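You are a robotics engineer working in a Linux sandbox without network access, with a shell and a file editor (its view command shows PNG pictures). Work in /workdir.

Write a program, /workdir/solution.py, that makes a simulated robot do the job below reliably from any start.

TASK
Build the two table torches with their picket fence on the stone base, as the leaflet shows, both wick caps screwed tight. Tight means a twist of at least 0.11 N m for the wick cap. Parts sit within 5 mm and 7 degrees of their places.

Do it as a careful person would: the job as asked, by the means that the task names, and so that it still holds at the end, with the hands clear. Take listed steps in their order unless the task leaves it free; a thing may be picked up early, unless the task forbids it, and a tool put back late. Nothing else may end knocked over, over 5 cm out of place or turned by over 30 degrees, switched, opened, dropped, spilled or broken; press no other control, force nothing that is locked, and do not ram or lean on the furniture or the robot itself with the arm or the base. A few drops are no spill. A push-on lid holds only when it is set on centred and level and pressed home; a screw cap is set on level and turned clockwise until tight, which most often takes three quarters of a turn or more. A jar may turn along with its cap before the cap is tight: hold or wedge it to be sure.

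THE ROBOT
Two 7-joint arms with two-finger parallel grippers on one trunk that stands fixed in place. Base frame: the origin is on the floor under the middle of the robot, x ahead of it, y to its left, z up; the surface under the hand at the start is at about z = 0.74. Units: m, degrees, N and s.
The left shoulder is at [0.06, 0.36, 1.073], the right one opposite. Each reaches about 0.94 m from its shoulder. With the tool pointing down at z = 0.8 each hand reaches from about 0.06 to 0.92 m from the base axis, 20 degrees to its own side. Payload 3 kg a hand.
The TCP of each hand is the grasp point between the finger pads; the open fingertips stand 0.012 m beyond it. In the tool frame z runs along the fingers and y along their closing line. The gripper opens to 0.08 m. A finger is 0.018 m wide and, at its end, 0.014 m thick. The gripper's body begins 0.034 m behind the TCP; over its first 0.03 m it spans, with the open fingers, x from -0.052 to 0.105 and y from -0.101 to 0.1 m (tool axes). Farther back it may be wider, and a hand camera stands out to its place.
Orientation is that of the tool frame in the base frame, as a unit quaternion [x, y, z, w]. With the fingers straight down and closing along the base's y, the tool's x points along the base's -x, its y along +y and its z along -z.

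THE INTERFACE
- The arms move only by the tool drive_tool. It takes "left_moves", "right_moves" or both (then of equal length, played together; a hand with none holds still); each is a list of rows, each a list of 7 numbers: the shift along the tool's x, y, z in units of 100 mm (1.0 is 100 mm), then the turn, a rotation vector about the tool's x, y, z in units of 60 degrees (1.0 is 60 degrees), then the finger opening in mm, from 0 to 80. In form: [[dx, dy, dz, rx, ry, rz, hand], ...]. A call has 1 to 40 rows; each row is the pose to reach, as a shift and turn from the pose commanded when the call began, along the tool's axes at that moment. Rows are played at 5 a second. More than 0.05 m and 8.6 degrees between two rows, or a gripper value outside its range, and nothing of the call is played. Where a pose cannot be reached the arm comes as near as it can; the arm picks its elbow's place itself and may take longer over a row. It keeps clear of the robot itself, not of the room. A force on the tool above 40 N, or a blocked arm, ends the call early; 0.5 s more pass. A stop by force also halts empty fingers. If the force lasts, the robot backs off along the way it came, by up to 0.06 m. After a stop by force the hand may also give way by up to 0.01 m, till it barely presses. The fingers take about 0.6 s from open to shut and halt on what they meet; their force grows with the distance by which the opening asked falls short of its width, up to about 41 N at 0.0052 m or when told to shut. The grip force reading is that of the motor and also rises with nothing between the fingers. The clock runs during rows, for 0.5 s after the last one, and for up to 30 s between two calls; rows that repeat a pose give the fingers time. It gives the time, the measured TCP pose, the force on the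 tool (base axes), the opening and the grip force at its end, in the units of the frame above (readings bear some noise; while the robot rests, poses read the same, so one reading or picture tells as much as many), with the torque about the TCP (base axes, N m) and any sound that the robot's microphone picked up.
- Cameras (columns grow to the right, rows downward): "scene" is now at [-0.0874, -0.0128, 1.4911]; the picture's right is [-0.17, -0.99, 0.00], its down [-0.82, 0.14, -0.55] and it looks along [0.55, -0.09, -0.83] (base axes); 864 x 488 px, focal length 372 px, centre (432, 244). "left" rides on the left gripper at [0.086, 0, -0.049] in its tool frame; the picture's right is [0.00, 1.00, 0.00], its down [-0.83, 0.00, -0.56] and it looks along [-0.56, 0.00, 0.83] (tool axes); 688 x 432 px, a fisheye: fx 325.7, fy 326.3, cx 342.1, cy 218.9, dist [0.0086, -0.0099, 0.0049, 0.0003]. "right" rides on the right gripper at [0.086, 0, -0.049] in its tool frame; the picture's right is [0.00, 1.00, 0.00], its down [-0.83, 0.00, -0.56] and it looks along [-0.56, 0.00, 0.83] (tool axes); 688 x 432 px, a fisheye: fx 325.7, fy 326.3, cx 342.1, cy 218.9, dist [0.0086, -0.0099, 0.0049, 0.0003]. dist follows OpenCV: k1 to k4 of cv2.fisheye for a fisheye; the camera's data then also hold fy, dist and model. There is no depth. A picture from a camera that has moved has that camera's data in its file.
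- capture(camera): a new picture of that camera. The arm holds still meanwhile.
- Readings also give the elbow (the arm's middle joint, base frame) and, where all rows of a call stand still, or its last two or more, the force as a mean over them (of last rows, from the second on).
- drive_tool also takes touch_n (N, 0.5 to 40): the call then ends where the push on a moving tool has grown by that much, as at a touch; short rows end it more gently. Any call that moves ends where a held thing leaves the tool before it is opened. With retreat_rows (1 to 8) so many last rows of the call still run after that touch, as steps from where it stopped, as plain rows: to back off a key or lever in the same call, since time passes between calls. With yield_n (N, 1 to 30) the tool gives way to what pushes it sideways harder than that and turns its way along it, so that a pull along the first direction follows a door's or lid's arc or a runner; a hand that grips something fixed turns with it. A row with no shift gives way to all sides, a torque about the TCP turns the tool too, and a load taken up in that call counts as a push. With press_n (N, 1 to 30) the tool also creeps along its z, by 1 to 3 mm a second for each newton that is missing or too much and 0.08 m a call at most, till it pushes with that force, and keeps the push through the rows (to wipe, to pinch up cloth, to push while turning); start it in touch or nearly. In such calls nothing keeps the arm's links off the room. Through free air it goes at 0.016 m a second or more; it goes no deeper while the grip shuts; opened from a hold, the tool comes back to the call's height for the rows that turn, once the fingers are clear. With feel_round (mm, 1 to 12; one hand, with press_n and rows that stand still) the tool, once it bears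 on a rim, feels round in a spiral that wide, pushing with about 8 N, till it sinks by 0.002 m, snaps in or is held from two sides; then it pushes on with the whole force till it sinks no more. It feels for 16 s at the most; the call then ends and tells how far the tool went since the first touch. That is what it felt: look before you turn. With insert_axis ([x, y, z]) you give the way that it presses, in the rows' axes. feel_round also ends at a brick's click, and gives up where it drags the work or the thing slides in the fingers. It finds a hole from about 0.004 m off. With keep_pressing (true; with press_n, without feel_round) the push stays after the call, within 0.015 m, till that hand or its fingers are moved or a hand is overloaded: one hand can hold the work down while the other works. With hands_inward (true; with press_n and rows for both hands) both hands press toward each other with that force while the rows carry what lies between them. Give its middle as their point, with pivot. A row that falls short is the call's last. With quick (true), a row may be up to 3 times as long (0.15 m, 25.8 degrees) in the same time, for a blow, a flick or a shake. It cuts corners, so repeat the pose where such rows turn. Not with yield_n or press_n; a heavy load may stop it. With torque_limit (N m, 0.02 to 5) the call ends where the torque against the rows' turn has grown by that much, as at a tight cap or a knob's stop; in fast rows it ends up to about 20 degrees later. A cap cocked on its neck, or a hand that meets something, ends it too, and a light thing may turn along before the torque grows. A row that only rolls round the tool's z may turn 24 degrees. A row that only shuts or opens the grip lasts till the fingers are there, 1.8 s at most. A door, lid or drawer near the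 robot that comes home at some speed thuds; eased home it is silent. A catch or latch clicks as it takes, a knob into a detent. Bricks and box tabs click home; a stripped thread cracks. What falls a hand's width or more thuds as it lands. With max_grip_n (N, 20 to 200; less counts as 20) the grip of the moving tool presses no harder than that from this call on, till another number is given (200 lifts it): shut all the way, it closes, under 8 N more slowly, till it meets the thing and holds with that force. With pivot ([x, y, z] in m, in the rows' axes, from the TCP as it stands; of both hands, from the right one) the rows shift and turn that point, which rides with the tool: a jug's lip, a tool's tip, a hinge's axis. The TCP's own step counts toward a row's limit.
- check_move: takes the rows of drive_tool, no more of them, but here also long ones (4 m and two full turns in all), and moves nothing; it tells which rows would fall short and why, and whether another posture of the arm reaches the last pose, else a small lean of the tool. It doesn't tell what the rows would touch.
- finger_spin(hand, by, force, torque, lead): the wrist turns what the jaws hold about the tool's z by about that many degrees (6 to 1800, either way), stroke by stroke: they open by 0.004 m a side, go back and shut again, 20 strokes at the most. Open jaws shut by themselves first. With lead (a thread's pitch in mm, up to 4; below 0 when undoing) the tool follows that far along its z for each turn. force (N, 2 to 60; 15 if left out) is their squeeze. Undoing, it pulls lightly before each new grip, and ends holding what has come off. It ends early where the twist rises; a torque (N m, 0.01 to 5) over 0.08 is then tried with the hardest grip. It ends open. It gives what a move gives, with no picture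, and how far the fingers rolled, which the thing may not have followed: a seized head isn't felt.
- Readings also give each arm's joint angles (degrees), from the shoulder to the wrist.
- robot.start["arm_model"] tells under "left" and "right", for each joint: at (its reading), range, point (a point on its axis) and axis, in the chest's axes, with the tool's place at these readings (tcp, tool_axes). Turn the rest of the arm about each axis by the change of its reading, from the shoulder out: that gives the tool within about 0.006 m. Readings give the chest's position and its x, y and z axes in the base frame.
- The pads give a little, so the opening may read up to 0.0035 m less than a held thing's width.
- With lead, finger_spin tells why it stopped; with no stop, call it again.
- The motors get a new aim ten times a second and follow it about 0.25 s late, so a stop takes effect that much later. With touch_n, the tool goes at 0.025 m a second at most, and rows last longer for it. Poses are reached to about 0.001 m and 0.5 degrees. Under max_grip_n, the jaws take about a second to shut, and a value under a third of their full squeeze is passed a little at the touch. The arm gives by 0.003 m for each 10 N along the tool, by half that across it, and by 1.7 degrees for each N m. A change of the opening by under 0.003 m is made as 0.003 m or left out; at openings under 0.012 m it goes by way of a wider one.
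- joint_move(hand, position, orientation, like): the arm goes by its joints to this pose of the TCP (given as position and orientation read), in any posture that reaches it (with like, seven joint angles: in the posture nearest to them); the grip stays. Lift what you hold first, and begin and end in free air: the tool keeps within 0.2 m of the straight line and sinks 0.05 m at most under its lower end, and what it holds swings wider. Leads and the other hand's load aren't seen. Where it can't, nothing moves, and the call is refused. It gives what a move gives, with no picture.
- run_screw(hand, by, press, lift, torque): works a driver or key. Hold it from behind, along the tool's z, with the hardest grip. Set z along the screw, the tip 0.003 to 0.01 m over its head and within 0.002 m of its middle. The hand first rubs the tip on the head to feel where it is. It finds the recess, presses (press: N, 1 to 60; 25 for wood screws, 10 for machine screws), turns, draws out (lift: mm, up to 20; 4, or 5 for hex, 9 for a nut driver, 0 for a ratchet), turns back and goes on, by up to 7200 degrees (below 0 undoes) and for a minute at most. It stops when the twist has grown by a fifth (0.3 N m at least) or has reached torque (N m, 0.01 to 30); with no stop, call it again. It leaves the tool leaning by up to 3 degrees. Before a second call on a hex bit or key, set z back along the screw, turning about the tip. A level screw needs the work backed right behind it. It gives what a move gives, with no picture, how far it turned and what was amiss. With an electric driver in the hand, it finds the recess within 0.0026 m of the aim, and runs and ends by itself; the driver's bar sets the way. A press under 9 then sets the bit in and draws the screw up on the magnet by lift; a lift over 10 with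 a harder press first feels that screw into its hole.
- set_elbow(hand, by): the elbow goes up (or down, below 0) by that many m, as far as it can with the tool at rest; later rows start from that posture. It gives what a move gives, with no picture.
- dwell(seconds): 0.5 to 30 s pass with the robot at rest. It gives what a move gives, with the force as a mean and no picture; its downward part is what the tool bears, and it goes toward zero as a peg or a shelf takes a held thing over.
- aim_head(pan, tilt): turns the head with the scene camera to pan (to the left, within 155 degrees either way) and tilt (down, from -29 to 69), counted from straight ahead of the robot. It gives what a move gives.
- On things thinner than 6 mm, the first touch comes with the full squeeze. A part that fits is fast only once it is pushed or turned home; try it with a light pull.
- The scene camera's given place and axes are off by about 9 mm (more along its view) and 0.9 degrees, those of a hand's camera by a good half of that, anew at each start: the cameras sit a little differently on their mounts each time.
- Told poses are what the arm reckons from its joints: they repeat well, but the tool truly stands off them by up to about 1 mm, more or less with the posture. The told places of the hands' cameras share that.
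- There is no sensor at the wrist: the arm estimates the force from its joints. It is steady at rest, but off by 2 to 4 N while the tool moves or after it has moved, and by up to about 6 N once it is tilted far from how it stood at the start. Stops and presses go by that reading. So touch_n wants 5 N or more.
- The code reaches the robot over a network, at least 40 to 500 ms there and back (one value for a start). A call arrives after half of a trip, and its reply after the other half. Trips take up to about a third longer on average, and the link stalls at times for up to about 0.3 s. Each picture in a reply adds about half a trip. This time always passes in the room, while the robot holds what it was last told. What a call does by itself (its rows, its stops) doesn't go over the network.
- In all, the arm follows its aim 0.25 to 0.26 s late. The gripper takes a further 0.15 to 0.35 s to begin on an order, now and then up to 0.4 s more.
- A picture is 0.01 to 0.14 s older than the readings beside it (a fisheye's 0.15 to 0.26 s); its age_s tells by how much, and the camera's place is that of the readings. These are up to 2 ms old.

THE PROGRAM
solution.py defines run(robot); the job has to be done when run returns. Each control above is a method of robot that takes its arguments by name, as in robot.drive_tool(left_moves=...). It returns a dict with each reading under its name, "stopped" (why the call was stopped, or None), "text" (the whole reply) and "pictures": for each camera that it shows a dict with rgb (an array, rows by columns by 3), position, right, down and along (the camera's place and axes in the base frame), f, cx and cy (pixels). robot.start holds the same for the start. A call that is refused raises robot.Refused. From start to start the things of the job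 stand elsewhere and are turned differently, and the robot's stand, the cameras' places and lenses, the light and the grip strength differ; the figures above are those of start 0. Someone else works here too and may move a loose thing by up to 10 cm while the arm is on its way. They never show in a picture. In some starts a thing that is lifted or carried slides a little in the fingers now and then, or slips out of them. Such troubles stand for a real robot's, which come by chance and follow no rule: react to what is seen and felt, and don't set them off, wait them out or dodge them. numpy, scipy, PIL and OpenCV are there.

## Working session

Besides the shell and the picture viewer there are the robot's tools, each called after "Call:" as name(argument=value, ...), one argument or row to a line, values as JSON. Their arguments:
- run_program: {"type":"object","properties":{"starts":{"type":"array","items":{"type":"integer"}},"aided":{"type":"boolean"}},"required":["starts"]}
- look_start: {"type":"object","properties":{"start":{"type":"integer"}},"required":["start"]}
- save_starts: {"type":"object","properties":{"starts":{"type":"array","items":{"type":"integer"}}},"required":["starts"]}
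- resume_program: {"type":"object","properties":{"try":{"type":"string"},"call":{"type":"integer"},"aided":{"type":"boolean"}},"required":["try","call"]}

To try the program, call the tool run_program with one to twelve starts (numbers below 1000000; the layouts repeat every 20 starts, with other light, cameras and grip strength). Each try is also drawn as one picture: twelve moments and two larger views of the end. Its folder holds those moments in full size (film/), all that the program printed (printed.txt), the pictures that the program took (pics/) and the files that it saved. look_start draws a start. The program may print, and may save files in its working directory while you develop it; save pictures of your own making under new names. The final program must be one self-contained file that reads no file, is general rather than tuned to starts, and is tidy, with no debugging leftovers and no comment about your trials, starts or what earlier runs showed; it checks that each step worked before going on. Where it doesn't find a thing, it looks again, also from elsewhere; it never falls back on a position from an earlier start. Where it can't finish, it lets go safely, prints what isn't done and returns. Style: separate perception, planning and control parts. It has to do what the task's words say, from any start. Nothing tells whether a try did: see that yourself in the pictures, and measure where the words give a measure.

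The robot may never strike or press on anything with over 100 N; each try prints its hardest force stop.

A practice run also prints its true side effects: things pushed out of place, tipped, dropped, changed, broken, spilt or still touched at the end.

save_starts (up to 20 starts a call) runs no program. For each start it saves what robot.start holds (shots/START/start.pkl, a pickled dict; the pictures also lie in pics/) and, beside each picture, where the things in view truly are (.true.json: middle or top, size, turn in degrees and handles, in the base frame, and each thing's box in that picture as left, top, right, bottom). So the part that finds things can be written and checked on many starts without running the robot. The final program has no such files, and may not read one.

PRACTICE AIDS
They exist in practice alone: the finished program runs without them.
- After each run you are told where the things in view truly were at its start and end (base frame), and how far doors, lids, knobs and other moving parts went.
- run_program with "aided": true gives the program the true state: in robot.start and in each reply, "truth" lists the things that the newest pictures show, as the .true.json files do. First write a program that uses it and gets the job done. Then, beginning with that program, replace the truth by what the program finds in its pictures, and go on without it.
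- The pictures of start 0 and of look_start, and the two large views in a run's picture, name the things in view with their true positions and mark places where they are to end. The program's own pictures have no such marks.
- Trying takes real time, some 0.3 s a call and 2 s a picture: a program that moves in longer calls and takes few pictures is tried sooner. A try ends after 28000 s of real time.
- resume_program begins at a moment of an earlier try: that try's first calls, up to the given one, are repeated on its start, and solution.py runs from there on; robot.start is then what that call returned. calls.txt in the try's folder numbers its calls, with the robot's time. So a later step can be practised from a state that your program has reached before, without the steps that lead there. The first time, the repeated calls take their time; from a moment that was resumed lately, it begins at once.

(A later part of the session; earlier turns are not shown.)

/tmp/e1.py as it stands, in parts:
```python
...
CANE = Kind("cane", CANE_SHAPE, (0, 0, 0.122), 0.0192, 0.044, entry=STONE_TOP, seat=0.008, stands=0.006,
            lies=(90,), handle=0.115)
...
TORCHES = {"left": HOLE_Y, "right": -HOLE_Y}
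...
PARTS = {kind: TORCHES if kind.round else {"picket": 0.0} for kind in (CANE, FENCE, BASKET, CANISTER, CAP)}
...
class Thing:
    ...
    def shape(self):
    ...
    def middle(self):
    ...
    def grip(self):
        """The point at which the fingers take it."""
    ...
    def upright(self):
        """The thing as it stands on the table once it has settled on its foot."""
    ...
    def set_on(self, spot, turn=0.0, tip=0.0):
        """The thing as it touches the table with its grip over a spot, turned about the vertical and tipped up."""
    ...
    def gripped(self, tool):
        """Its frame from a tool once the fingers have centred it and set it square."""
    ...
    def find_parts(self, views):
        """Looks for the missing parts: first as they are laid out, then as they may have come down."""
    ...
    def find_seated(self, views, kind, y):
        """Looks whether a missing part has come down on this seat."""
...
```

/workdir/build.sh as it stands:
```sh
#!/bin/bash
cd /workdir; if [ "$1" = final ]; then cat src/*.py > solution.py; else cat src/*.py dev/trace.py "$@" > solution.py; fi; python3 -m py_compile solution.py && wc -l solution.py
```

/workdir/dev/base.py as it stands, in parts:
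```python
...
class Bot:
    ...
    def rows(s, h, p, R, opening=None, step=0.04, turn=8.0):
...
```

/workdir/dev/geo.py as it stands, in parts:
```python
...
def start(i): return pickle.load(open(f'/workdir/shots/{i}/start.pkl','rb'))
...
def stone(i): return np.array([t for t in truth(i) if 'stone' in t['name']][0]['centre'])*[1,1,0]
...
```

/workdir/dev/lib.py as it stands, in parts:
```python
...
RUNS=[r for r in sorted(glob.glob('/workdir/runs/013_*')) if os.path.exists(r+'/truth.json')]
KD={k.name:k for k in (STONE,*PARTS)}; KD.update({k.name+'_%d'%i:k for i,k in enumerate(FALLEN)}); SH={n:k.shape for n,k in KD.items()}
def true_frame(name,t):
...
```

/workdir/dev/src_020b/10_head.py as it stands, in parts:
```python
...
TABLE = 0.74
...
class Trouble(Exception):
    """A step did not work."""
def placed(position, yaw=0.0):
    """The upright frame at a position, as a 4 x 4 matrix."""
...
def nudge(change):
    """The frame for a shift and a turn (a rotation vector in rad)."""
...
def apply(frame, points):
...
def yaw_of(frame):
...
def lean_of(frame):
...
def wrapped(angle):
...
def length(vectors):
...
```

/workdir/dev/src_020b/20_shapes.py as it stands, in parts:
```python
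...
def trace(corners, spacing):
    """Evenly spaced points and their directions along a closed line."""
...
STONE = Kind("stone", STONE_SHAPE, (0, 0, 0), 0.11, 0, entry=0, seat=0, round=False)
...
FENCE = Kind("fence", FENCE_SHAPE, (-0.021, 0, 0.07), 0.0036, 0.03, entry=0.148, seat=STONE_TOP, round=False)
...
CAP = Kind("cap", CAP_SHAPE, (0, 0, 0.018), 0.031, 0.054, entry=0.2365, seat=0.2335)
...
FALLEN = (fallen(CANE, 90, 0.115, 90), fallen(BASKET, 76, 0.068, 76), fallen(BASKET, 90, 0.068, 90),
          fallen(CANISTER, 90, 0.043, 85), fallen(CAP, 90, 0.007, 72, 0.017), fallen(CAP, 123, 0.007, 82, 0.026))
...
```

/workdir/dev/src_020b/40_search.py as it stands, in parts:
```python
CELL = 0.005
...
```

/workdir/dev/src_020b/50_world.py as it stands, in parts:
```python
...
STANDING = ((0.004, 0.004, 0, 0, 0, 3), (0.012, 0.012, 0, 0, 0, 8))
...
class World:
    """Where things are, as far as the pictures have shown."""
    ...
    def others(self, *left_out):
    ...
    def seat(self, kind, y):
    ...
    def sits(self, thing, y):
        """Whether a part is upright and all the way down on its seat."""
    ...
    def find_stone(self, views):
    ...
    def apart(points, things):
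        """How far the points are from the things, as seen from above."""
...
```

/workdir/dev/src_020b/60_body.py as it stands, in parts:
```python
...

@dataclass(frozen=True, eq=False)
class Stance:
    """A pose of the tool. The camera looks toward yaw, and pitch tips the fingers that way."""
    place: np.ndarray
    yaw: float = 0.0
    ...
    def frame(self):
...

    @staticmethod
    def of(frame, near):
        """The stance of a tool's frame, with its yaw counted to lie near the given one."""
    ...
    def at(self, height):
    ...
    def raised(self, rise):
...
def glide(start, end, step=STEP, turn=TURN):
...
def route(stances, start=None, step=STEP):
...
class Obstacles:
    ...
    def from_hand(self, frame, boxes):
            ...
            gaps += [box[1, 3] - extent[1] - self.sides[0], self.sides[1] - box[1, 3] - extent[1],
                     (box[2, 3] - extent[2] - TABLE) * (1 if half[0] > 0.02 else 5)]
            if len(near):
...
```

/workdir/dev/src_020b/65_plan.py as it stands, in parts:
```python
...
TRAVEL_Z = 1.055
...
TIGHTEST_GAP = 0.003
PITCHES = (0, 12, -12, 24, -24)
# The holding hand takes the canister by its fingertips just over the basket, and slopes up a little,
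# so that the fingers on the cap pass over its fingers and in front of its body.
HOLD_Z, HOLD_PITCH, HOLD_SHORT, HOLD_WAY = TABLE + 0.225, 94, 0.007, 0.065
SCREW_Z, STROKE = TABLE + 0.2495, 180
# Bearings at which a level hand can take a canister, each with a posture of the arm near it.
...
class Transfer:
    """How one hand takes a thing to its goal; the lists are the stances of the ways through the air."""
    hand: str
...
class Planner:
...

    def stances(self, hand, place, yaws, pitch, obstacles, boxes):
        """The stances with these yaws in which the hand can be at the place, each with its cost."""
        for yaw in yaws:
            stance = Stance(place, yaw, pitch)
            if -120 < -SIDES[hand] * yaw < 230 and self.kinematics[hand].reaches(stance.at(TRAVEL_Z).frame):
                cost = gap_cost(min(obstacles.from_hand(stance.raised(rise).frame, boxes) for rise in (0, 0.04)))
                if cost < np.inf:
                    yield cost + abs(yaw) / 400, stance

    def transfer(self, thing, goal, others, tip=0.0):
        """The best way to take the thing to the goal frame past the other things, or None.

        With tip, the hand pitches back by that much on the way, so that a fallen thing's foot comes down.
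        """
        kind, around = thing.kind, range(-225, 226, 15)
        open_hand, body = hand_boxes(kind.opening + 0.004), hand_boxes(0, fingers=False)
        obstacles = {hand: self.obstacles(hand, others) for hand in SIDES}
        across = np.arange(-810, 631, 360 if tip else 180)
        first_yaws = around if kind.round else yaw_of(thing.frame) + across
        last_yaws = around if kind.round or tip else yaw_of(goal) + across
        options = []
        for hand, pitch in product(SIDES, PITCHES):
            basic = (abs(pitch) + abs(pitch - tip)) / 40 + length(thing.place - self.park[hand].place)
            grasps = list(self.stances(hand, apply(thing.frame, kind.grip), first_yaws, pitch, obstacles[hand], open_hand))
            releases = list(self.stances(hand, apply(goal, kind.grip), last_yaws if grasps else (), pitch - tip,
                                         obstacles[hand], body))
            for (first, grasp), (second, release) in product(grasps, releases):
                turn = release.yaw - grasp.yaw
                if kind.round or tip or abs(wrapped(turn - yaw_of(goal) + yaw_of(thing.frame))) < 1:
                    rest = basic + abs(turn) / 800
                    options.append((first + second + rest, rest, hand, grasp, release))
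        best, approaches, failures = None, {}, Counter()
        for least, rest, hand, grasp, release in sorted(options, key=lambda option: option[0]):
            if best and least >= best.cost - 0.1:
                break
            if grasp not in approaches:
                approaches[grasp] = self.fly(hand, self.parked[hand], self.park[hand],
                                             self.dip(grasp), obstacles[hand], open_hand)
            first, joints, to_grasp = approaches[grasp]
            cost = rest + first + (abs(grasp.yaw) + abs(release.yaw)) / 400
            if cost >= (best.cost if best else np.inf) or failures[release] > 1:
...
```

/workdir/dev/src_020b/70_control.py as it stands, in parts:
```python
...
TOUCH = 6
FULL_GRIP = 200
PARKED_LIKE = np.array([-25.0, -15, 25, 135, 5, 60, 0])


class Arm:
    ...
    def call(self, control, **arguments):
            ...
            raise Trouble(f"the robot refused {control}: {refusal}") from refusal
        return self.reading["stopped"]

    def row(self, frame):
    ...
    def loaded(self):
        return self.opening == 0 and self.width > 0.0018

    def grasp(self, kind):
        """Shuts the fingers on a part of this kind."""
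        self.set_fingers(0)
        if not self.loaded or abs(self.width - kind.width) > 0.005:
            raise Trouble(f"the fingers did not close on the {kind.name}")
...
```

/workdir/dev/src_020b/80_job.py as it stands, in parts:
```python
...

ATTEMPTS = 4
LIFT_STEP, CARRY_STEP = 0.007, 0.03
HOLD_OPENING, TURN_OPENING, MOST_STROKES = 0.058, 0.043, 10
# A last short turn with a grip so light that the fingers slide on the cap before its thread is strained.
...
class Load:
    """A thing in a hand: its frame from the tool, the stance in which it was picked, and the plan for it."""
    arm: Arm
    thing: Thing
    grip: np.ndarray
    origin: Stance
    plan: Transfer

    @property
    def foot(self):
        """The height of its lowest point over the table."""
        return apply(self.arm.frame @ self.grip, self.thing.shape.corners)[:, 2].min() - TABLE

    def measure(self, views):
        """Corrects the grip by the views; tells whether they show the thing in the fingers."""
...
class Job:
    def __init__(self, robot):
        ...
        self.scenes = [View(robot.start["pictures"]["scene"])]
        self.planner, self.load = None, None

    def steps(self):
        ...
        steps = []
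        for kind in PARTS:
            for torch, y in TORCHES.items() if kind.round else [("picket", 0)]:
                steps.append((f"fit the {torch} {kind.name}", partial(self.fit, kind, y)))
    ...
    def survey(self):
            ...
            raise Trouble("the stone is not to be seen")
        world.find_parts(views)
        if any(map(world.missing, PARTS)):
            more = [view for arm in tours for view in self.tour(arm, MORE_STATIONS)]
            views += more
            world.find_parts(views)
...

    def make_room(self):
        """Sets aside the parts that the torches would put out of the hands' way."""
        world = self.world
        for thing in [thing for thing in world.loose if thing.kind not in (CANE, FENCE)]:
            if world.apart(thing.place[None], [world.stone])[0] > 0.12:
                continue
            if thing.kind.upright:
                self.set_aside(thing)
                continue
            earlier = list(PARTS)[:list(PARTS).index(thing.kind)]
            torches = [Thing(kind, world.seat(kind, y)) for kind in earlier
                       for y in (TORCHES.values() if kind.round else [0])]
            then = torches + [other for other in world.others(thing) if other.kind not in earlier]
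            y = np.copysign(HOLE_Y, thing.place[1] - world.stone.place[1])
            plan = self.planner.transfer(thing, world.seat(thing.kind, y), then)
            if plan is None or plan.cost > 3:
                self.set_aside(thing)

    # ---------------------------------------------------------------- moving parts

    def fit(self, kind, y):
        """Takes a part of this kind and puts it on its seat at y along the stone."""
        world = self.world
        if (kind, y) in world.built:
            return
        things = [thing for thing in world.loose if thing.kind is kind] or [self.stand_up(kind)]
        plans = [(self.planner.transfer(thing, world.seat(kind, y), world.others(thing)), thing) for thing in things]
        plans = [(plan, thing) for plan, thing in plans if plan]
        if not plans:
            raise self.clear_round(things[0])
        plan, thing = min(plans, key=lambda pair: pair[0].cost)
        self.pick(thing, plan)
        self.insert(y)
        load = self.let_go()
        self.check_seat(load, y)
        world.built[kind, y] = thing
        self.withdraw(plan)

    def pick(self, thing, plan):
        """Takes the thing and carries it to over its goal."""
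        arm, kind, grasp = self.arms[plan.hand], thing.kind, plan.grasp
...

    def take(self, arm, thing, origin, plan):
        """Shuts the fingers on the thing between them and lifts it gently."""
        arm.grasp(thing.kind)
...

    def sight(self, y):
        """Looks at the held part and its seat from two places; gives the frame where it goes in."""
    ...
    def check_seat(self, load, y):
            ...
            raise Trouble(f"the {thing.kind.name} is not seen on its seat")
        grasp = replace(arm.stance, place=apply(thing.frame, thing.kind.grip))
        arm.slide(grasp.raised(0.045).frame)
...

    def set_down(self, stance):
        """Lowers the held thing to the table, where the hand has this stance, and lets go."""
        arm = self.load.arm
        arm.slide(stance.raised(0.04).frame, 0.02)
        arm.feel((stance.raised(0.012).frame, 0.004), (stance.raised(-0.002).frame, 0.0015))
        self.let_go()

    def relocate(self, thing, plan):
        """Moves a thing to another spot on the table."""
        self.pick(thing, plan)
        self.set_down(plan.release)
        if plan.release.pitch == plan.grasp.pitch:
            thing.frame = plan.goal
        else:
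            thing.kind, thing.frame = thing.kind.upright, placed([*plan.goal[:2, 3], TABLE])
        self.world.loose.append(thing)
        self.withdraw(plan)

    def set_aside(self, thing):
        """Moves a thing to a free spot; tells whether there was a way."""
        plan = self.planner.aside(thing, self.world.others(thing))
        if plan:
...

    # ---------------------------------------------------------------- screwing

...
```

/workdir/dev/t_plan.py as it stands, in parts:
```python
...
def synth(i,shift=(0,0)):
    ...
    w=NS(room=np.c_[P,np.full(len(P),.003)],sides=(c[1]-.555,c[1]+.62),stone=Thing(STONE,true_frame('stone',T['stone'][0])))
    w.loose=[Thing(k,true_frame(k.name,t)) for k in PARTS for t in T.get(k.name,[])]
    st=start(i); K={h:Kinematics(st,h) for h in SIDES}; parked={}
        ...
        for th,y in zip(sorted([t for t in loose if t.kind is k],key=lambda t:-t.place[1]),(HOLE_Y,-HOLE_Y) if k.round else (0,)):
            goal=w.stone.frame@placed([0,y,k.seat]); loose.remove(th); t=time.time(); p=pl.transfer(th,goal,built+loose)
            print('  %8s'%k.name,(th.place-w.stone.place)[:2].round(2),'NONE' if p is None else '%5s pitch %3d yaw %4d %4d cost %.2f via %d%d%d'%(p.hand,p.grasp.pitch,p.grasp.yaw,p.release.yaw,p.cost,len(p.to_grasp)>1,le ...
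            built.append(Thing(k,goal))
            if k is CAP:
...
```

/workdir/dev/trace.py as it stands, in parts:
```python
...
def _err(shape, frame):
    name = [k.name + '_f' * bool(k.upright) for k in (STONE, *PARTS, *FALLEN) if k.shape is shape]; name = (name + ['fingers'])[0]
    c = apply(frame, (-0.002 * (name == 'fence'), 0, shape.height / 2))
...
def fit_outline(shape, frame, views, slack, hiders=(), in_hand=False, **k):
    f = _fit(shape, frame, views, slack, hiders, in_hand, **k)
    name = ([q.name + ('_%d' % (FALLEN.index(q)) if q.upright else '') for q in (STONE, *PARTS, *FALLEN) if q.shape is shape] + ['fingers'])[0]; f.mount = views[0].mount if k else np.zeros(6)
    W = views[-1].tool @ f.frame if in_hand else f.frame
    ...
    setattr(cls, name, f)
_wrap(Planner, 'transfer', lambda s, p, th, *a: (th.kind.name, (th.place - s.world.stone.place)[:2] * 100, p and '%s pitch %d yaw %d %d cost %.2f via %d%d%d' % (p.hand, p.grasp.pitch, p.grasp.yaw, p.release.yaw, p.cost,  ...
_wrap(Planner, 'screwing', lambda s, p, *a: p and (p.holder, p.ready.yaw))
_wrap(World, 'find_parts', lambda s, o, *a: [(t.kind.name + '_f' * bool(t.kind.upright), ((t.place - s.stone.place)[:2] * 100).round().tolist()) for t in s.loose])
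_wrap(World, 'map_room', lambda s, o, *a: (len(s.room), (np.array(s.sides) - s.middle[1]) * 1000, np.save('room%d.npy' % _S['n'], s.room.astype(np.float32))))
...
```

```bash
cd /workdir/dev; export PYTHONPATH=.; python3 /tmp/e1.py; cat > /tmp/e2.py <<'EOF'
from sub import sub
sub('src/60_body.py',
('(1 if half[0] > 0.02 else 5)','(1 if half.max() > 0.02 else 5)'))
sub('src/65_plan.py',
('PITCHES = (0, 12, -12, 24, -24)\n','''PITCHES = (0, 12, -12, 24, -24)
MORE_PITCHES = (*PITCHES, -36, -45)
# A hand that lies nearly level comes no closer to the table with its TCP.
LEVEL_HAND_Z = TABLE + 0.029
'''),
(('    """How one hand takes a thing to its goal','\n\n@dataclass\nclass Screwing'),'''    """How one hand takes a thing to where it is the goal; the lists are the stances of the ways through the air."""
    hand: str
    thing: Thing
    goal: Thing
    grasp: Stance
    release: Stance
    to_grasp: list
    to_release: list
    to_park: list
    cost: float
'''),
(('    def stances(self','    @staticmethod\n    def dip'),'''    def stances(self, hand, place, yaws, pitch, obstacles, boxes):
        """The stances with these yaws in which the hand can be at the place, each with its cost."""
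        for yaw in yaws:
            stance = Stance(place, yaw, pitch)
            if -120 < -SIDES[hand] * yaw < 230 and self.kinematics[hand].reaches(stance.at(TRAVEL_Z).frame):
                cost = gap_cost(min(obstacles.from_hand(stance.raised(rise).frame, boxes) for rise in (0, 0.04)))
                if cost < np.inf:
                    yield cost, stance

    def pairs(self, hand, thing, goal, pitches, obstacles):
        """Pairs of a grasp and a release, each with the cost of its tightness and the cost of its awkwardness.

        A fallen thing is taken across its axis, and the hand pitches on the way as far as the thing is to be tipped up.
        """
        kind, around, turns = thing.kind, np.arange(-225, 226, 15), np.arange(-720, 721, 360)
        open_hand, body = hand_boxes(kind.opening + 0.004), hand_boxes(0, fingers=False)
        itself = Obstacles(thing.balls(), self.world.sides)
        tip = thing.fallen * (lean_of(thing.frame) - lean_of(goal.frame))
        place = apply(goal.frame @ np.linalg.inv(thing.frame), thing.grip)
        place[2] = max(place[2], LEVEL_HAND_Z * (tip > 45))
        sides = (0, 180) if thing.fallen else (0,) if kind.round else (-90, 90)
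        for pitch, side in product(pitches, sides):
            if itself.from_hand(Stance(thing.grip, thing.heading + side, pitch).frame, body) < TIGHTEST_GAP:
                continue
            skews = (0, -20, 20) if thing.fallen else (0,)
            first = np.add.outer(skews, thing.heading + side + turns).ravel() if len(sides) > 1 else around
            last = around if kind.round and (tip > 1 or not goal.fallen) else goal.heading + side + turns
            grasps = list(self.stances(hand, thing.grip, first, pitch, obstacles, open_hand))
            releases = list(self.stances(hand, place, last if grasps else (), pitch - tip * (-1 if side else 1),
                                         obstacles, body))
            for (one, grasp), (other, release) in product(grasps, releases):
                skew = thing.fallen * abs(wrapped(grasp.yaw - thing.heading - side))
                awkward = ((abs(pitch) + abs(release.pitch) + skew) / 40 + (abs(grasp.yaw) + abs(release.yaw)) / 400
                           + abs(release.yaw - grasp.yaw) / 800 + length(thing.place - self.park[hand].place))
                yield one + other, awkward, hand, grasp, release

    def transfer(self, thing, goal, others, pitches=PITCHES):
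        """The best way to take the thing to the goal past the other things, or None."""
        open_hand, body = hand_boxes(thing.kind.opening + 0.004), hand_boxes(0, fingers=False)
        obstacles = {hand: self.obstacles(hand, others) for hand in SIDES}
        pairs = [pair for hand in SIDES for pair in self.pairs(hand, thing, goal, pitches, obstacles[hand])]
        best, approaches, tries = None, {}, Counter()
        for tight, awkward, hand, grasp, release in sorted(pairs, key=lambda pair: pair[0] + pair[1]):
            bound = best.cost if best else np.inf
            if tight + awkward >= bound - 0.1:
                break
            if grasp not in approaches:
                approaches[grasp] = self.fly(hand, self.parked[hand], self.park[hand],
                                             self.dip(grasp), obstacles[hand], open_hand)
            first, gripping, to_grasp = approaches[grasp]
            if awkward + first >= bound or tries[release] > 1:
                continue
            tries[release] += 1
            second, joints, to_release = self.fly(hand, gripping, to_grasp[-1], self.dip(release), obstacles[hand], body)
            if awkward + first + second >= bound:
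                continue
            third, _, to_park = self.fly(hand, joints, to_release[-1], [self.park[hand]], obstacles[hand], open_hand)
            if (cost := awkward + first + second + third) < bound:
                best = Transfer(hand, thing, goal, grasp, release, to_grasp, to_release, to_park, cost)
        return best

    def lowest_way(self, plan, joints, others):
        """The way to the release at the least height at which the hand and its load pass freely."""
        obstacles, corners = self.obstacles(plan.hand, others), plan.thing.shape.corners
        load = plan.thing.gripped(plan.grasp.frame) @ placed((corners.max(axis=0) + corners.min(axis=0)) / 2)
        boxes = [*hand_boxes(plan.thing.kind.width), (load, np.ptp(corners, axis=0) / 2)]
        for height in np.arange(max(plan.grasp.place[2], plan.release.place[2]) + 0.025, TRAVEL_Z, 0.015):
            way = [stance.at(height) for stance in (plan.grasp, *plan.to_release)]
            postures = self.kinematics[plan.hand].follow(joints, route([plan.grasp, *way]))
            if postures and self.cost(plan.hand, postures[-len(route(way)) - 1:], obstacles, boxes) < 0.3:
                return way[1:]
        return plan.to_release

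    def way_in(self, thing, y, others):
        """Whether there will be a good way to take a standing part to its seat once the earlier parts are built in."""
        world, earlier = self.world, list(PARTS)[:list(PARTS).index(thing.kind)]
        then = [Thing(kind, world.seat(kind, at)) for kind in earlier for at in PARTS[kind].values()]
        then += [other for other in others if other.kind not in earlier]
        plan = self.transfer(thing, Thing(thing.kind, world.seat(thing.kind, y)), then)
        return plan is not None and plan.cost < 3.5

    def spots(self, thing, others):
        """Free spots on the table, the best first."""
        table = self.world.table[::23]
        table = table[np.abs(table - self.world.middle)[:, 1] < 0.42]
        gaps = np.minimum(self.world.apart(table, others), KDTree(self.world.room[:, :2]).query(table)[0])
        merit = np.minimum(gaps, 0.09) + 0.3 * np.minimum(self.world.apart(table, [self.world.stone]), 0.14)
        merit -= 0.1 * length(table - thing.place[:2])
        for _ in range(8):
            spot = table[merit.argmax()]
            merit[length(table - spot) < 0.06] = -np.inf
            yield spot

    def is_free(self, thing, others):
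        balls = thing.balls()
        room = self.world.room[self.world.room[:, 2] < TABLE + 0.1]
        return min(self.world.apart(balls, others).min(), cdist(balls[::5, :2], room[:, :2]).min(initial=1)) > 0.02

    def stand(self, thing, spot, turn, others):
        """A way to stand the thing on its foot at a spot, or None."""
        goal = thing.set_on(spot, turn, min(lean_of(thing.frame), thing.kind.most_tip))
        return self.transfer(thing, goal, others, MORE_PITCHES)

    def ready(self, thing, y, others):
        """A way to stand a part on a spot from which it can be taken to its seat, or None.

        Failing that, a fallen part is laid on such a spot so that it can be stood up there.
        """
        ends = [thing]
        if thing.kind is CANE and lean_of(thing.frame) > 80:
            ends.append(Thing(CANE, thing.frame @ nudge(np.array([0, 0, CANE.shape.height, np.pi, 0, 0]))))
        good = []
        for spot, turn in product(self.spots(thing, others), [0] if thing.kind.round else range(0, 360, 90)):
            there = Thing(thing.kind, placed([*spot, TABLE], yaw_of(thing.frame) + turn))
            if not thing.kind.round:
                there = thing.set_on(spot, turn)
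            if self.is_free(there, others) and self.way_in(there, y, others):
                good.append(spot)
                if plan := next(filter(None, (self.stand(end, spot, turn, others) for end in ends)), None):
                    return plan
        for spot, turn, end in product(good if thing.fallen else (), range(0, 360, 45), ends):
            there = end.set_on(spot, turn)
            if self.is_free(there, others) and (plan := self.transfer(end, there, others, MORE_PITCHES)):
                if self.stand(there, spot, 0, others):
                    return plan
        return None

'''))
sub('src/70_control.py',
('FULL_GRIP = 200\n','''FULL_GRIP = 200
# The fingers press with their whole force when they are asked for this much less than a thing's width.
SQUEEZE = 0.007
'''),
('''        return self.reading["stopped"]
''','''        if "left the tool" in (self.reading["stopped"] or ""):
            self.opening += 0.02
        return self.reading["stopped"]
'''),
('return self.opening == 0 and self.width > 0.0018','return self.width - self.opening > 0.0018'),
('        self.set_fingers(0)\n        if not self.loaded','        self.set_fingers(max(0.0, kind.width - SQUEEZE))\n        if not self.loaded'))
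sub('src/80_job.py',
('ATTEMPTS = 4\nLIFT_STEP, CARRY_STEP = 0.007, 0.03\n','ATTEMPTS, MOST_MOVES = 6, 4\nCARRY_STEP = 0.03\n'),
(('    """A thing in a hand','    def measure(self, views'),'''    """A thing in a hand: its frame from the tool, the stance in which it was picked, and the plan for it."""
    arm: Arm
    thing: Thing
    grip: np.ndarray
    origin: Stance
    plan: Transfer

    @property
    def foot(self):
        """The height of its lowest point over the table."""
        return Thing(self.thing.kind, self.arm.frame @ self.grip).lowest

'''),
('''        for kind in PARTS:
            for torch, y in TORCHES.items() if kind.round else [("picket", 0)]:''','''        for kind, seats in PARTS.items():
            for torch, y in seats.items():'''),
('''            world.find_parts(views)
        world.map_room''','''            world.find_parts(views)
            if self.seat:
                world.find_seated(views, *self.seat)
        world.map_room'''),
('self.planner, self.load = None, None','self.planner, self.load, self.seat = None, None, None'),
(('    def make_room(self)','    def take(self'),'''    def make_room(self):
        """Moves the parts that are on the stone, that have fallen, or that the torches would put out of the hands' way."""
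        world = self.world
        for thing in list(world.loose):
            y, gap = world.due(thing), world.apart(thing.middle[None], [world.stone])[0]
            if (thing.kind, y) == self.seat and world.sits(thing, y):
                world.loose.remove(thing)
                world.built[self.seat] = thing
            elif gap < 0.01 or thing.fallen or (gap < 0.12 and not self.planner.way_in(thing, y, world.others(thing))):
                self.make_ready(thing, y)

    # ---------------------------------------------------------------- moving parts

    def fit(self, kind, y):
        """Takes a part of this kind and puts it on its seat at y along the stone."""
        if (kind, y) in self.world.built:
            return
        self.seat = kind, y
        plan = self.way_to_seat(kind, y)
        self.pick(plan)
        self.insert(y)
        load = self.let_go()
        self.check_seat(load, y)
        self.world.built[kind, y] = load.thing
        self.withdraw(plan)

    def way_to_seat(self, kind, y):
        """The best way for a part of this kind to its seat, if need be after moving it or its neighbours."""
        world = self.world
        for _ in range(MOST_MOVES):
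            things = [thing for thing in world.loose if thing.kind is kind]
            if not things:
                raise Trouble(f"no {kind.name} is to be seen")
            plans = [self.planner.transfer(thing, Thing(kind, world.seat(kind, y)), world.others(thing))
                     for thing in things if not thing.fallen]
            if any(plans):
                return min(filter(None, plans), key=lambda plan: plan.cost)
            gaps = {other: world.apart(other.middle[None], things)[0] for other in world.loose if other.kind is not kind}
            neighbours = [other for other in sorted(gaps, key=gaps.get) if gaps[other] < 0.11]
            if not (any(self.make_ready(thing, y) for thing in things)
                    or any(self.make_ready(other, world.due(other)) for other in neighbours)):
                break
        raise Trouble(f"there is no clear way for the {kind.name}")

    def make_ready(self, thing, y):
        """Moves a part to a spot that is better for taking it to its seat; tells whether there was a way."""
        plan = self.planner.ready(thing, y, self.world.others(thing))
        if plan is None:
            return False
        thing.frame, plan.thing = plan.thing.frame, thing
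        self.pick(plan)
        self.set_down(plan.release)
        thing.frame = (plan.goal if lean_of(plan.goal.frame) > 60 else plan.goal.upright()).frame
        self.world.loose.append(thing)
        self.withdraw(plan)
        return True

    def pick(self, plan):
        """Takes the thing and carries it to over its goal."""
        arm, thing, grasp, world = self.arms[plan.hand], plan.thing, plan.grasp, self.world
        arm.opening = thing.kind.opening
        arm.fly(*plan.to_grasp, grasp.at(max(grasp.place[2] + HOVER, TABLE + 0.12)))
        for step in (0.005, 0.002):
            heading = thing.heading
            if not world.measure(thing, [arm.look()], STANDING):
                raise Trouble(f"the {thing.kind.name} is no longer where it was")
            grasp = replace(grasp, place=thing.grip, yaw=grasp.yaw + wrapped(thing.heading - heading))
            if arm.feel((grasp.at(arm.frame[2, 3]).frame, step), (grasp.frame, step)):
                raise Trouble(f"the hand met something on its way to the {thing.kind.name}")
        world.loose.remove(thing)
        plan.to_release = self.planner.lowest_way(plan, arm.joints, world.others())
        self.take(arm, thing, grasp, plan)
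        arm.move(route([arm.stance, *plan.to_release], arm.frame, CARRY_STEP))
        if not arm.loaded:
            raise Trouble(f"the {thing.kind.name} has slipped out of the fingers")

'''),
(('''        """Shuts the fingers on the thing between them''','    def sight('),'''        """Shuts the fingers on the thing between them and lifts it."""
        arm.grasp(thing.kind)
        self.load = Load(arm, thing, thing.gripped(arm.frame), origin, plan)
        arm.slide(arm.stance.at(plan.to_release[0].place[2]).frame)

'''),
('place=apply(thing.frame, thing.kind.grip))','place=thing.grip)'),
(('    def set_down(self','    # ---------------------------------------------------------------- screwing'),'''    def set_down(self, stance):
        """Lowers the held thing until it touches, to where the hand has this stance at most, and lets go."""
        self.load.arm.feel((stance.raised(0.012).frame, 0.005), (stance.raised(-0.002).frame, 0.0015))
        self.let_go()

    def clear_hands(self):
        """Puts back what is held, and parks the hands."""
        load = self.load
        if load and load.arm.loaded:
            arm, way = load.arm, load.plan.to_release
            height = max(way[0].place[2], arm.frame[2, 3])
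            with suppress(Trouble):
                arm.fly(*(stance.at(height) for stance in (arm.stance, *way[-2::-1], load.origin)))
            self.set_down(arm.stance.at(load.origin.place[2]))
        self.load = None
        for arm in self.arms.values():
            if arm.park and length(arm.frame[:3, 3] - arm.park.place) > 0.01:
                arm.set_fingers(arm.width + 0.02 if arm.loaded else arm.opening)
                arm.go_park(arm.stance.at(max(TRAVEL_Z, arm.frame[2, 3])))

'''))
EOF
python3 /tmp/e2.py; cd ..; sed -n '/def insert/,/def let_go/p' src/80_job.py | head -5; ./build.sh final
```

```text
    def insert(self, y):
        """Lowers the held part until it rests on its seat."""
        load = self.load
        arm, kind = load.arm, load.thing.kind
        for aim in AIMS:
1696 solution.py
```

```bash
cd /workdir/dev; export PYTHONPATH=.; python3 -c "import scipy;print(scipy.__version__)"; cat > /tmp/e3.py <<'EOF'
from sub import sub
sub('src/65_plan.py',('np.minimum(gaps, 0.09)','np.minimum(gaps, 0.12)'))
sub('src/80_job.py',
('            if self.seat:\n','            if self.seat and self.seat not in world.built:\n'),
('''            if (thing.kind, y) == self.seat and''','''            near = gap < 0.12 and thing.kind not in (CANE, FENCE)
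            if (thing.kind, y) == self.seat and'''),
('(gap < 0.12 and not self.planner','(near and not self.planner'))
sub('dev/trace.py',
("""    name = [k.name + '_f' * bool(k.upright) for k in (STONE, *PARTS, *FALLEN) if k.shape is shape]""","""    name = [k.name for k in (STONE, *PARTS) if k.shape is shape]"""),
("""[q.name + ('_%d' % (FALLEN.index(q)) if q.upright else '') for q in (STONE, *PARTS, *FALLEN) if""","""[q.name for q in (STONE, *PARTS) if"""),
("""(t.kind.name + '_f' * bool(t.kind.upright), ((t.place - s.stone.place)[:2] * 100).round().tolist())""","""'%s%s %.0f,%.0f' % (t.kind.name, ' lean %.0f hd %.0f z %.0f' % (lean_of(t.frame), t.heading, t.lowest * 1000) if t.fallen or t.lowest > .01 else '', *((t.middle - s.stone.place)[:2] * 100))"""),
(("_wrap(Planner, 'transfer'","_wrap(Planner, 'screwing'"),"""def _tell(p, w): return p and '%s %s at %s l%.0f y%d p%d -> %s l%.0f y%d p%d cost %.2f via %d%d%d' % (p.hand, p.thing.kind.name, ((p.thing.middle - w.stone.place)[:2] * 100).round(), lean_of(p.thing.frame), p.grasp.yaw, p.grasp.pitch, ((p.goal.middle - w.stone.place)[:2] * 100).round(), lean_of(p.goal.frame), p.release.yaw, p.release.pitch, p.cost, len(p.to_grasp) > 1, len(p.to_release) > 1, len(p.to_park) > 1)
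_wrap(Planner, 'ready', lambda s, p, th, *a: (th.kind.name, _tell(p, s.world)))
_wrap(Job, 'way_to_seat', lambda s, p, *a: _tell(p, s.world))
_wrap(Planner, 'lowest_way', lambda s, p, *a: '%.3f' % p[0].place[2])
"""))
sub('dev/lib.py',("KD.update({k.name+'_%d'%i:k for i,k in enumerate(FALLEN)}); ",""))
sub('dev/t_plan.py',("p=pl.transfer(th,goal,built+loose)","p=pl.transfer(th,Thing(k,goal),built+loose); q=p and pl.kinematics[p.hand].follow(pl.parked[p.hand],route([pl.park[p.hand],*p.to_grasp,p.grasp]))[-1]; h=p and pl.lowest_way(p,q,built+loose)[0].place[2]"),
("'%.1fs'%(time.time()-t),end='')\n            built","h and round(h,3),'%.1fs'%(time.time()-t),end='')\n            built"),
("    w.loose=[Thing","    V=World(); V.__dict__.update(w.__dict__); w=V; w.middle=c[:2]; w.table=np.stack(np.meshgrid(np.arange(c[0]-.12,c[0]+.26,CELL),np.arange(c[1]-.475,c[1]+.54,CELL),indexing='ij'),-1).reshape(-1,2)\n    w.loose=[Thing"))
EOF
python3 /tmp/e3.py; python3 t_plan.py 4 18; python3 t_find.py '020*10[09]' '020*118'
```

```text
1.16.1Traceback (most recent call last):
  File "/workdir/dev/t_plan.py", line 1, in <module>
    from lib import *
  File "/workdir/dev/lib.py", line 2, in <module>
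    for _f in sorted(glob.glob('/workdir/src/*.py')): exec(compile(open(_f).read(),_f,'exec'))
                                                      ~~~~^^^^^^^^^^^^^^^^^^^^^^^^^^^^^^^^^^^^
  File "/workdir/src/10_head.py", line 13, in <module>
    import cv2
ModuleNotFoundError: No module named 'cv2'
Traceback (most recent call last):
  File "/workdir/dev/t_find.py", line 2, in <module>
    from show import *
  File "/workdir/dev/show.py", line 2, in <module>
    from lib import *
  File "/workdir/dev/lib.py", line 2, in <module>
    for _f in sorted(glob.glob('/workdir/src/*.py')): exec(compile(open(_f).read(),_f,'exec'))
                                                      ~~~~^^^^^^^^^^^^^^^^^^^^^^^^^^^^^^^^^^^^
  File "/workdir/src/10_head.py", line 13, in <module>
    import cv2
ModuleNotFoundError: No module named 'cv2'
```

```bash
cd /workdir/dev; echo $PYTHONPATH; python3 t_plan.py 4 18 & python3 t_find.py '020*10[09]' '020*118'; wait
```

```text
start 4 [0.6  0.03] 9 [-23. -11.  27. 128.   6.  62.   0.]
      cane [-0.01  0.24]  left pitch   0 yaw   75   45 cost 0.69 via 000 1.03 0.7s
      cane [-0.01  0.17]  left pitch   0 yaw  -45    0 cost 0.55 via 000 1.03 1.0s
     fence [-0.13 -0.13] right pitch   0 yaw  -80   90 cost 6.04 via 000 0.991 0.8s
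    basket [-0.05  0.36]  left pitch   0 yaw    0    0 cost 0.34 via 000 0.991 0.7s
    basket [-0.1   0.17]  left pitch   0 yaw    0    0 cost 0.46 via 000 1.051 1.2s
  canister [0.17 0.07]  left pitch   0 yaw   15   15 cost 2.71 via 000 1.036 5.3s
  canister [ 0.07 -0.24] right pitch   0 yaw    0    0 cost 0.38 via 000 1.036 1.0s
       cap [-0.13 -0.28] right pitch   0 yaw   60   45 cost 0.71 via 000 1.016 2.0s  screw ('left', -90, 30) 0.5s
       cap [-0.11 -0.34] right pitch   0 yaw   45   15 cost 0.59 via 000 1.016 1.1s  screw ('right', 90, -30) 0.4s
start 18 [ 0.75 -0.02] 9 [-26. -11.  23. 129.   5.  62.  -5.]
      cane [0.01 0.29]  left pitch   0 yaw  -30    0 cost 1.00 via 000 1.03 0.6s
      cane [0.03 0.22]  left pitch  24 yaw    0    0 cost 1.62 via 000 1.03 0.4s
     fence [-0.11  0.01]  left pitch   0 yaw  -99  -90 cost 2.69 via 000 0.991 0.3s
    basket [-0.12  0.32]  left pitch   0 yaw   45    0 cost 0.54 via 000 0.991 0.5s
    basket [-0.13  0.22]  left pitch  24 yaw    0   15 cost 1.63 via 000 1.051 1.5s
  canister [-0.15 -0.24] right pitch  12 yaw    0    0 cost 0.96 via 000 1.036 0.7s
  canister [-0.02 -0.25] right pitch   0 yaw  -30    0 cost 0.51 via 000 1.036 0.7s
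       cap [-0.11 -0.16] right pitch  12 yaw    0    0 cost 1.69 via 000 1.016 1.1s  screw ('right', 12, -30) 0.5s
       cap [-0.03 -0.18] right pitch   0 yaw   90    0 cost 1.08 via 000 1.016 0.9s  screw ('left', -12, 30) 0.4s
020_start109 12.2s [0.63, 0.81, 0.36, 0.33, 0.35, 0.8, 0.73, 0.7, 0.88, 0.95, 0.89, 0.86]
   cane [-1  1] cane [-1  0] fence [-1 -1] basket [-1  1] basket [0 1] canister [-1  0] canister [ 0 -1] cap [-1  0] cap [-1 -1]
020_start100 10.0s [0.69, 0.79, 0.36, 0.71, 0.79, 0.81, 0.9, 0.83, 0.8, 0.91]
   cane [0 2] cane [0 0] fence [0 0] basket [0 1] basket [0 0] canister [ 2 -2] canister [ 1 -1] cap [ 1 -2] cap [ 1 -2]
020_start118 6.6s [0.77, 0.79, 0.66, 0.68, 0.75, 0.7, 0.74, 0.81, 0.8]
   cane [0 0] cane [0 0] fence [0 0] basket [0 1] basket [1 0] canister [0 1] canister [0 0] cap [-1  0] cap [-1  0]
```

```bash
cd /workdir/dev; cat > x_hook.py <<'EOF'
# opens the fingers at a chosen row while a part is carried
_D = dict(rows=None)
_drive = Arm.drive
def _dr(s, frames, **o):
    if _D['rows'] is None or not s.loaded or 'max_grip_n' in o: return _drive(s, frames, **o)
    if _D['rows'] >= len(frames): _D['rows'] -= len(frames); return _drive(s, frames, **o)
    k = _D['rows']; _D['rows'] = None
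    if k > 30: _drive(s, frames[:k - 10], **o); frames = frames[k - 10:]; k = 10
    frames = (list(frames) + [frames[-1]] * 3)[:k + 3]; frames[:1] = glide(s.frame, frames[0]); rows = [s.row(f) for f in frames]
    s.opening = s.width + .012
    for r in rows[-4:]: r[6] = min(80, 1000 * s.opening)
    s.call('drive_tool', **{s.hand + '_moves': rows}); log('DROP at', s.frame[:3, 3] * 1000)
    return 'the held thing left the tool'
Arm.drive = _dr
EOF
cat > x_drop.py <<'EOF'
def _x(robot):
    job = Job(robot); job.survey(); w = job.world; rng = np.random.default_rng(int(robot.start['left_position'][0] * 1e5))
    for kind in PARTS:
        for th, y in zip([t for t in w.loose if t.kind is kind], PARTS[kind].values()):
            try:
                bear = [Thing(k, w.seat(k, at)) for k in list(PARTS)[:list(PARTS).index(kind)] for at in PARTS[k].values()]
                plan = job.planner.transfer(th, Thing(kind, w.seat(kind, y)), w.others(th) + bear)
                if not plan: log('NOPLAN', kind.name); continue
                n = int((TABLE + kind.entry + .025 + kind.grip[2] - th.grip[2]) / .015 + length(th.place - w.stone.place) / .03)
                _D['rows'] = int(rng.integers(1, n)); log('WILL', kind.name, _D['rows'], n, (th.place - w.stone.place) * 100)
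                w.built = {i: t for i, t in enumerate(bear)}; job.pick(plan); w.built = {}
                job.let_go(); log('LATE')
            except Trouble as e: log('TROUBLE', e)
            w.built = {}; _D['rows'] = None; job.clear_hands()
    w.built = {0: Thing(CAP, placed((2, 2, 0)))}; views = [v for a in job.arms.values() for v in job.tour(a, STATIONS + MORE_STATIONS)]; w.built = {}
    look_ahead(robot, (0, 55)); _json.dump(_S['truth'], open('truth.json', 'w'))
    w.loose = []; w.find_stone(views); w.find_parts(views[:5] + views[9:14])
_run = _x
EOF
cd ..; ./build.sh dev/x_hook.py dev/x_drop.py
```

```text
1792 solution.py
```

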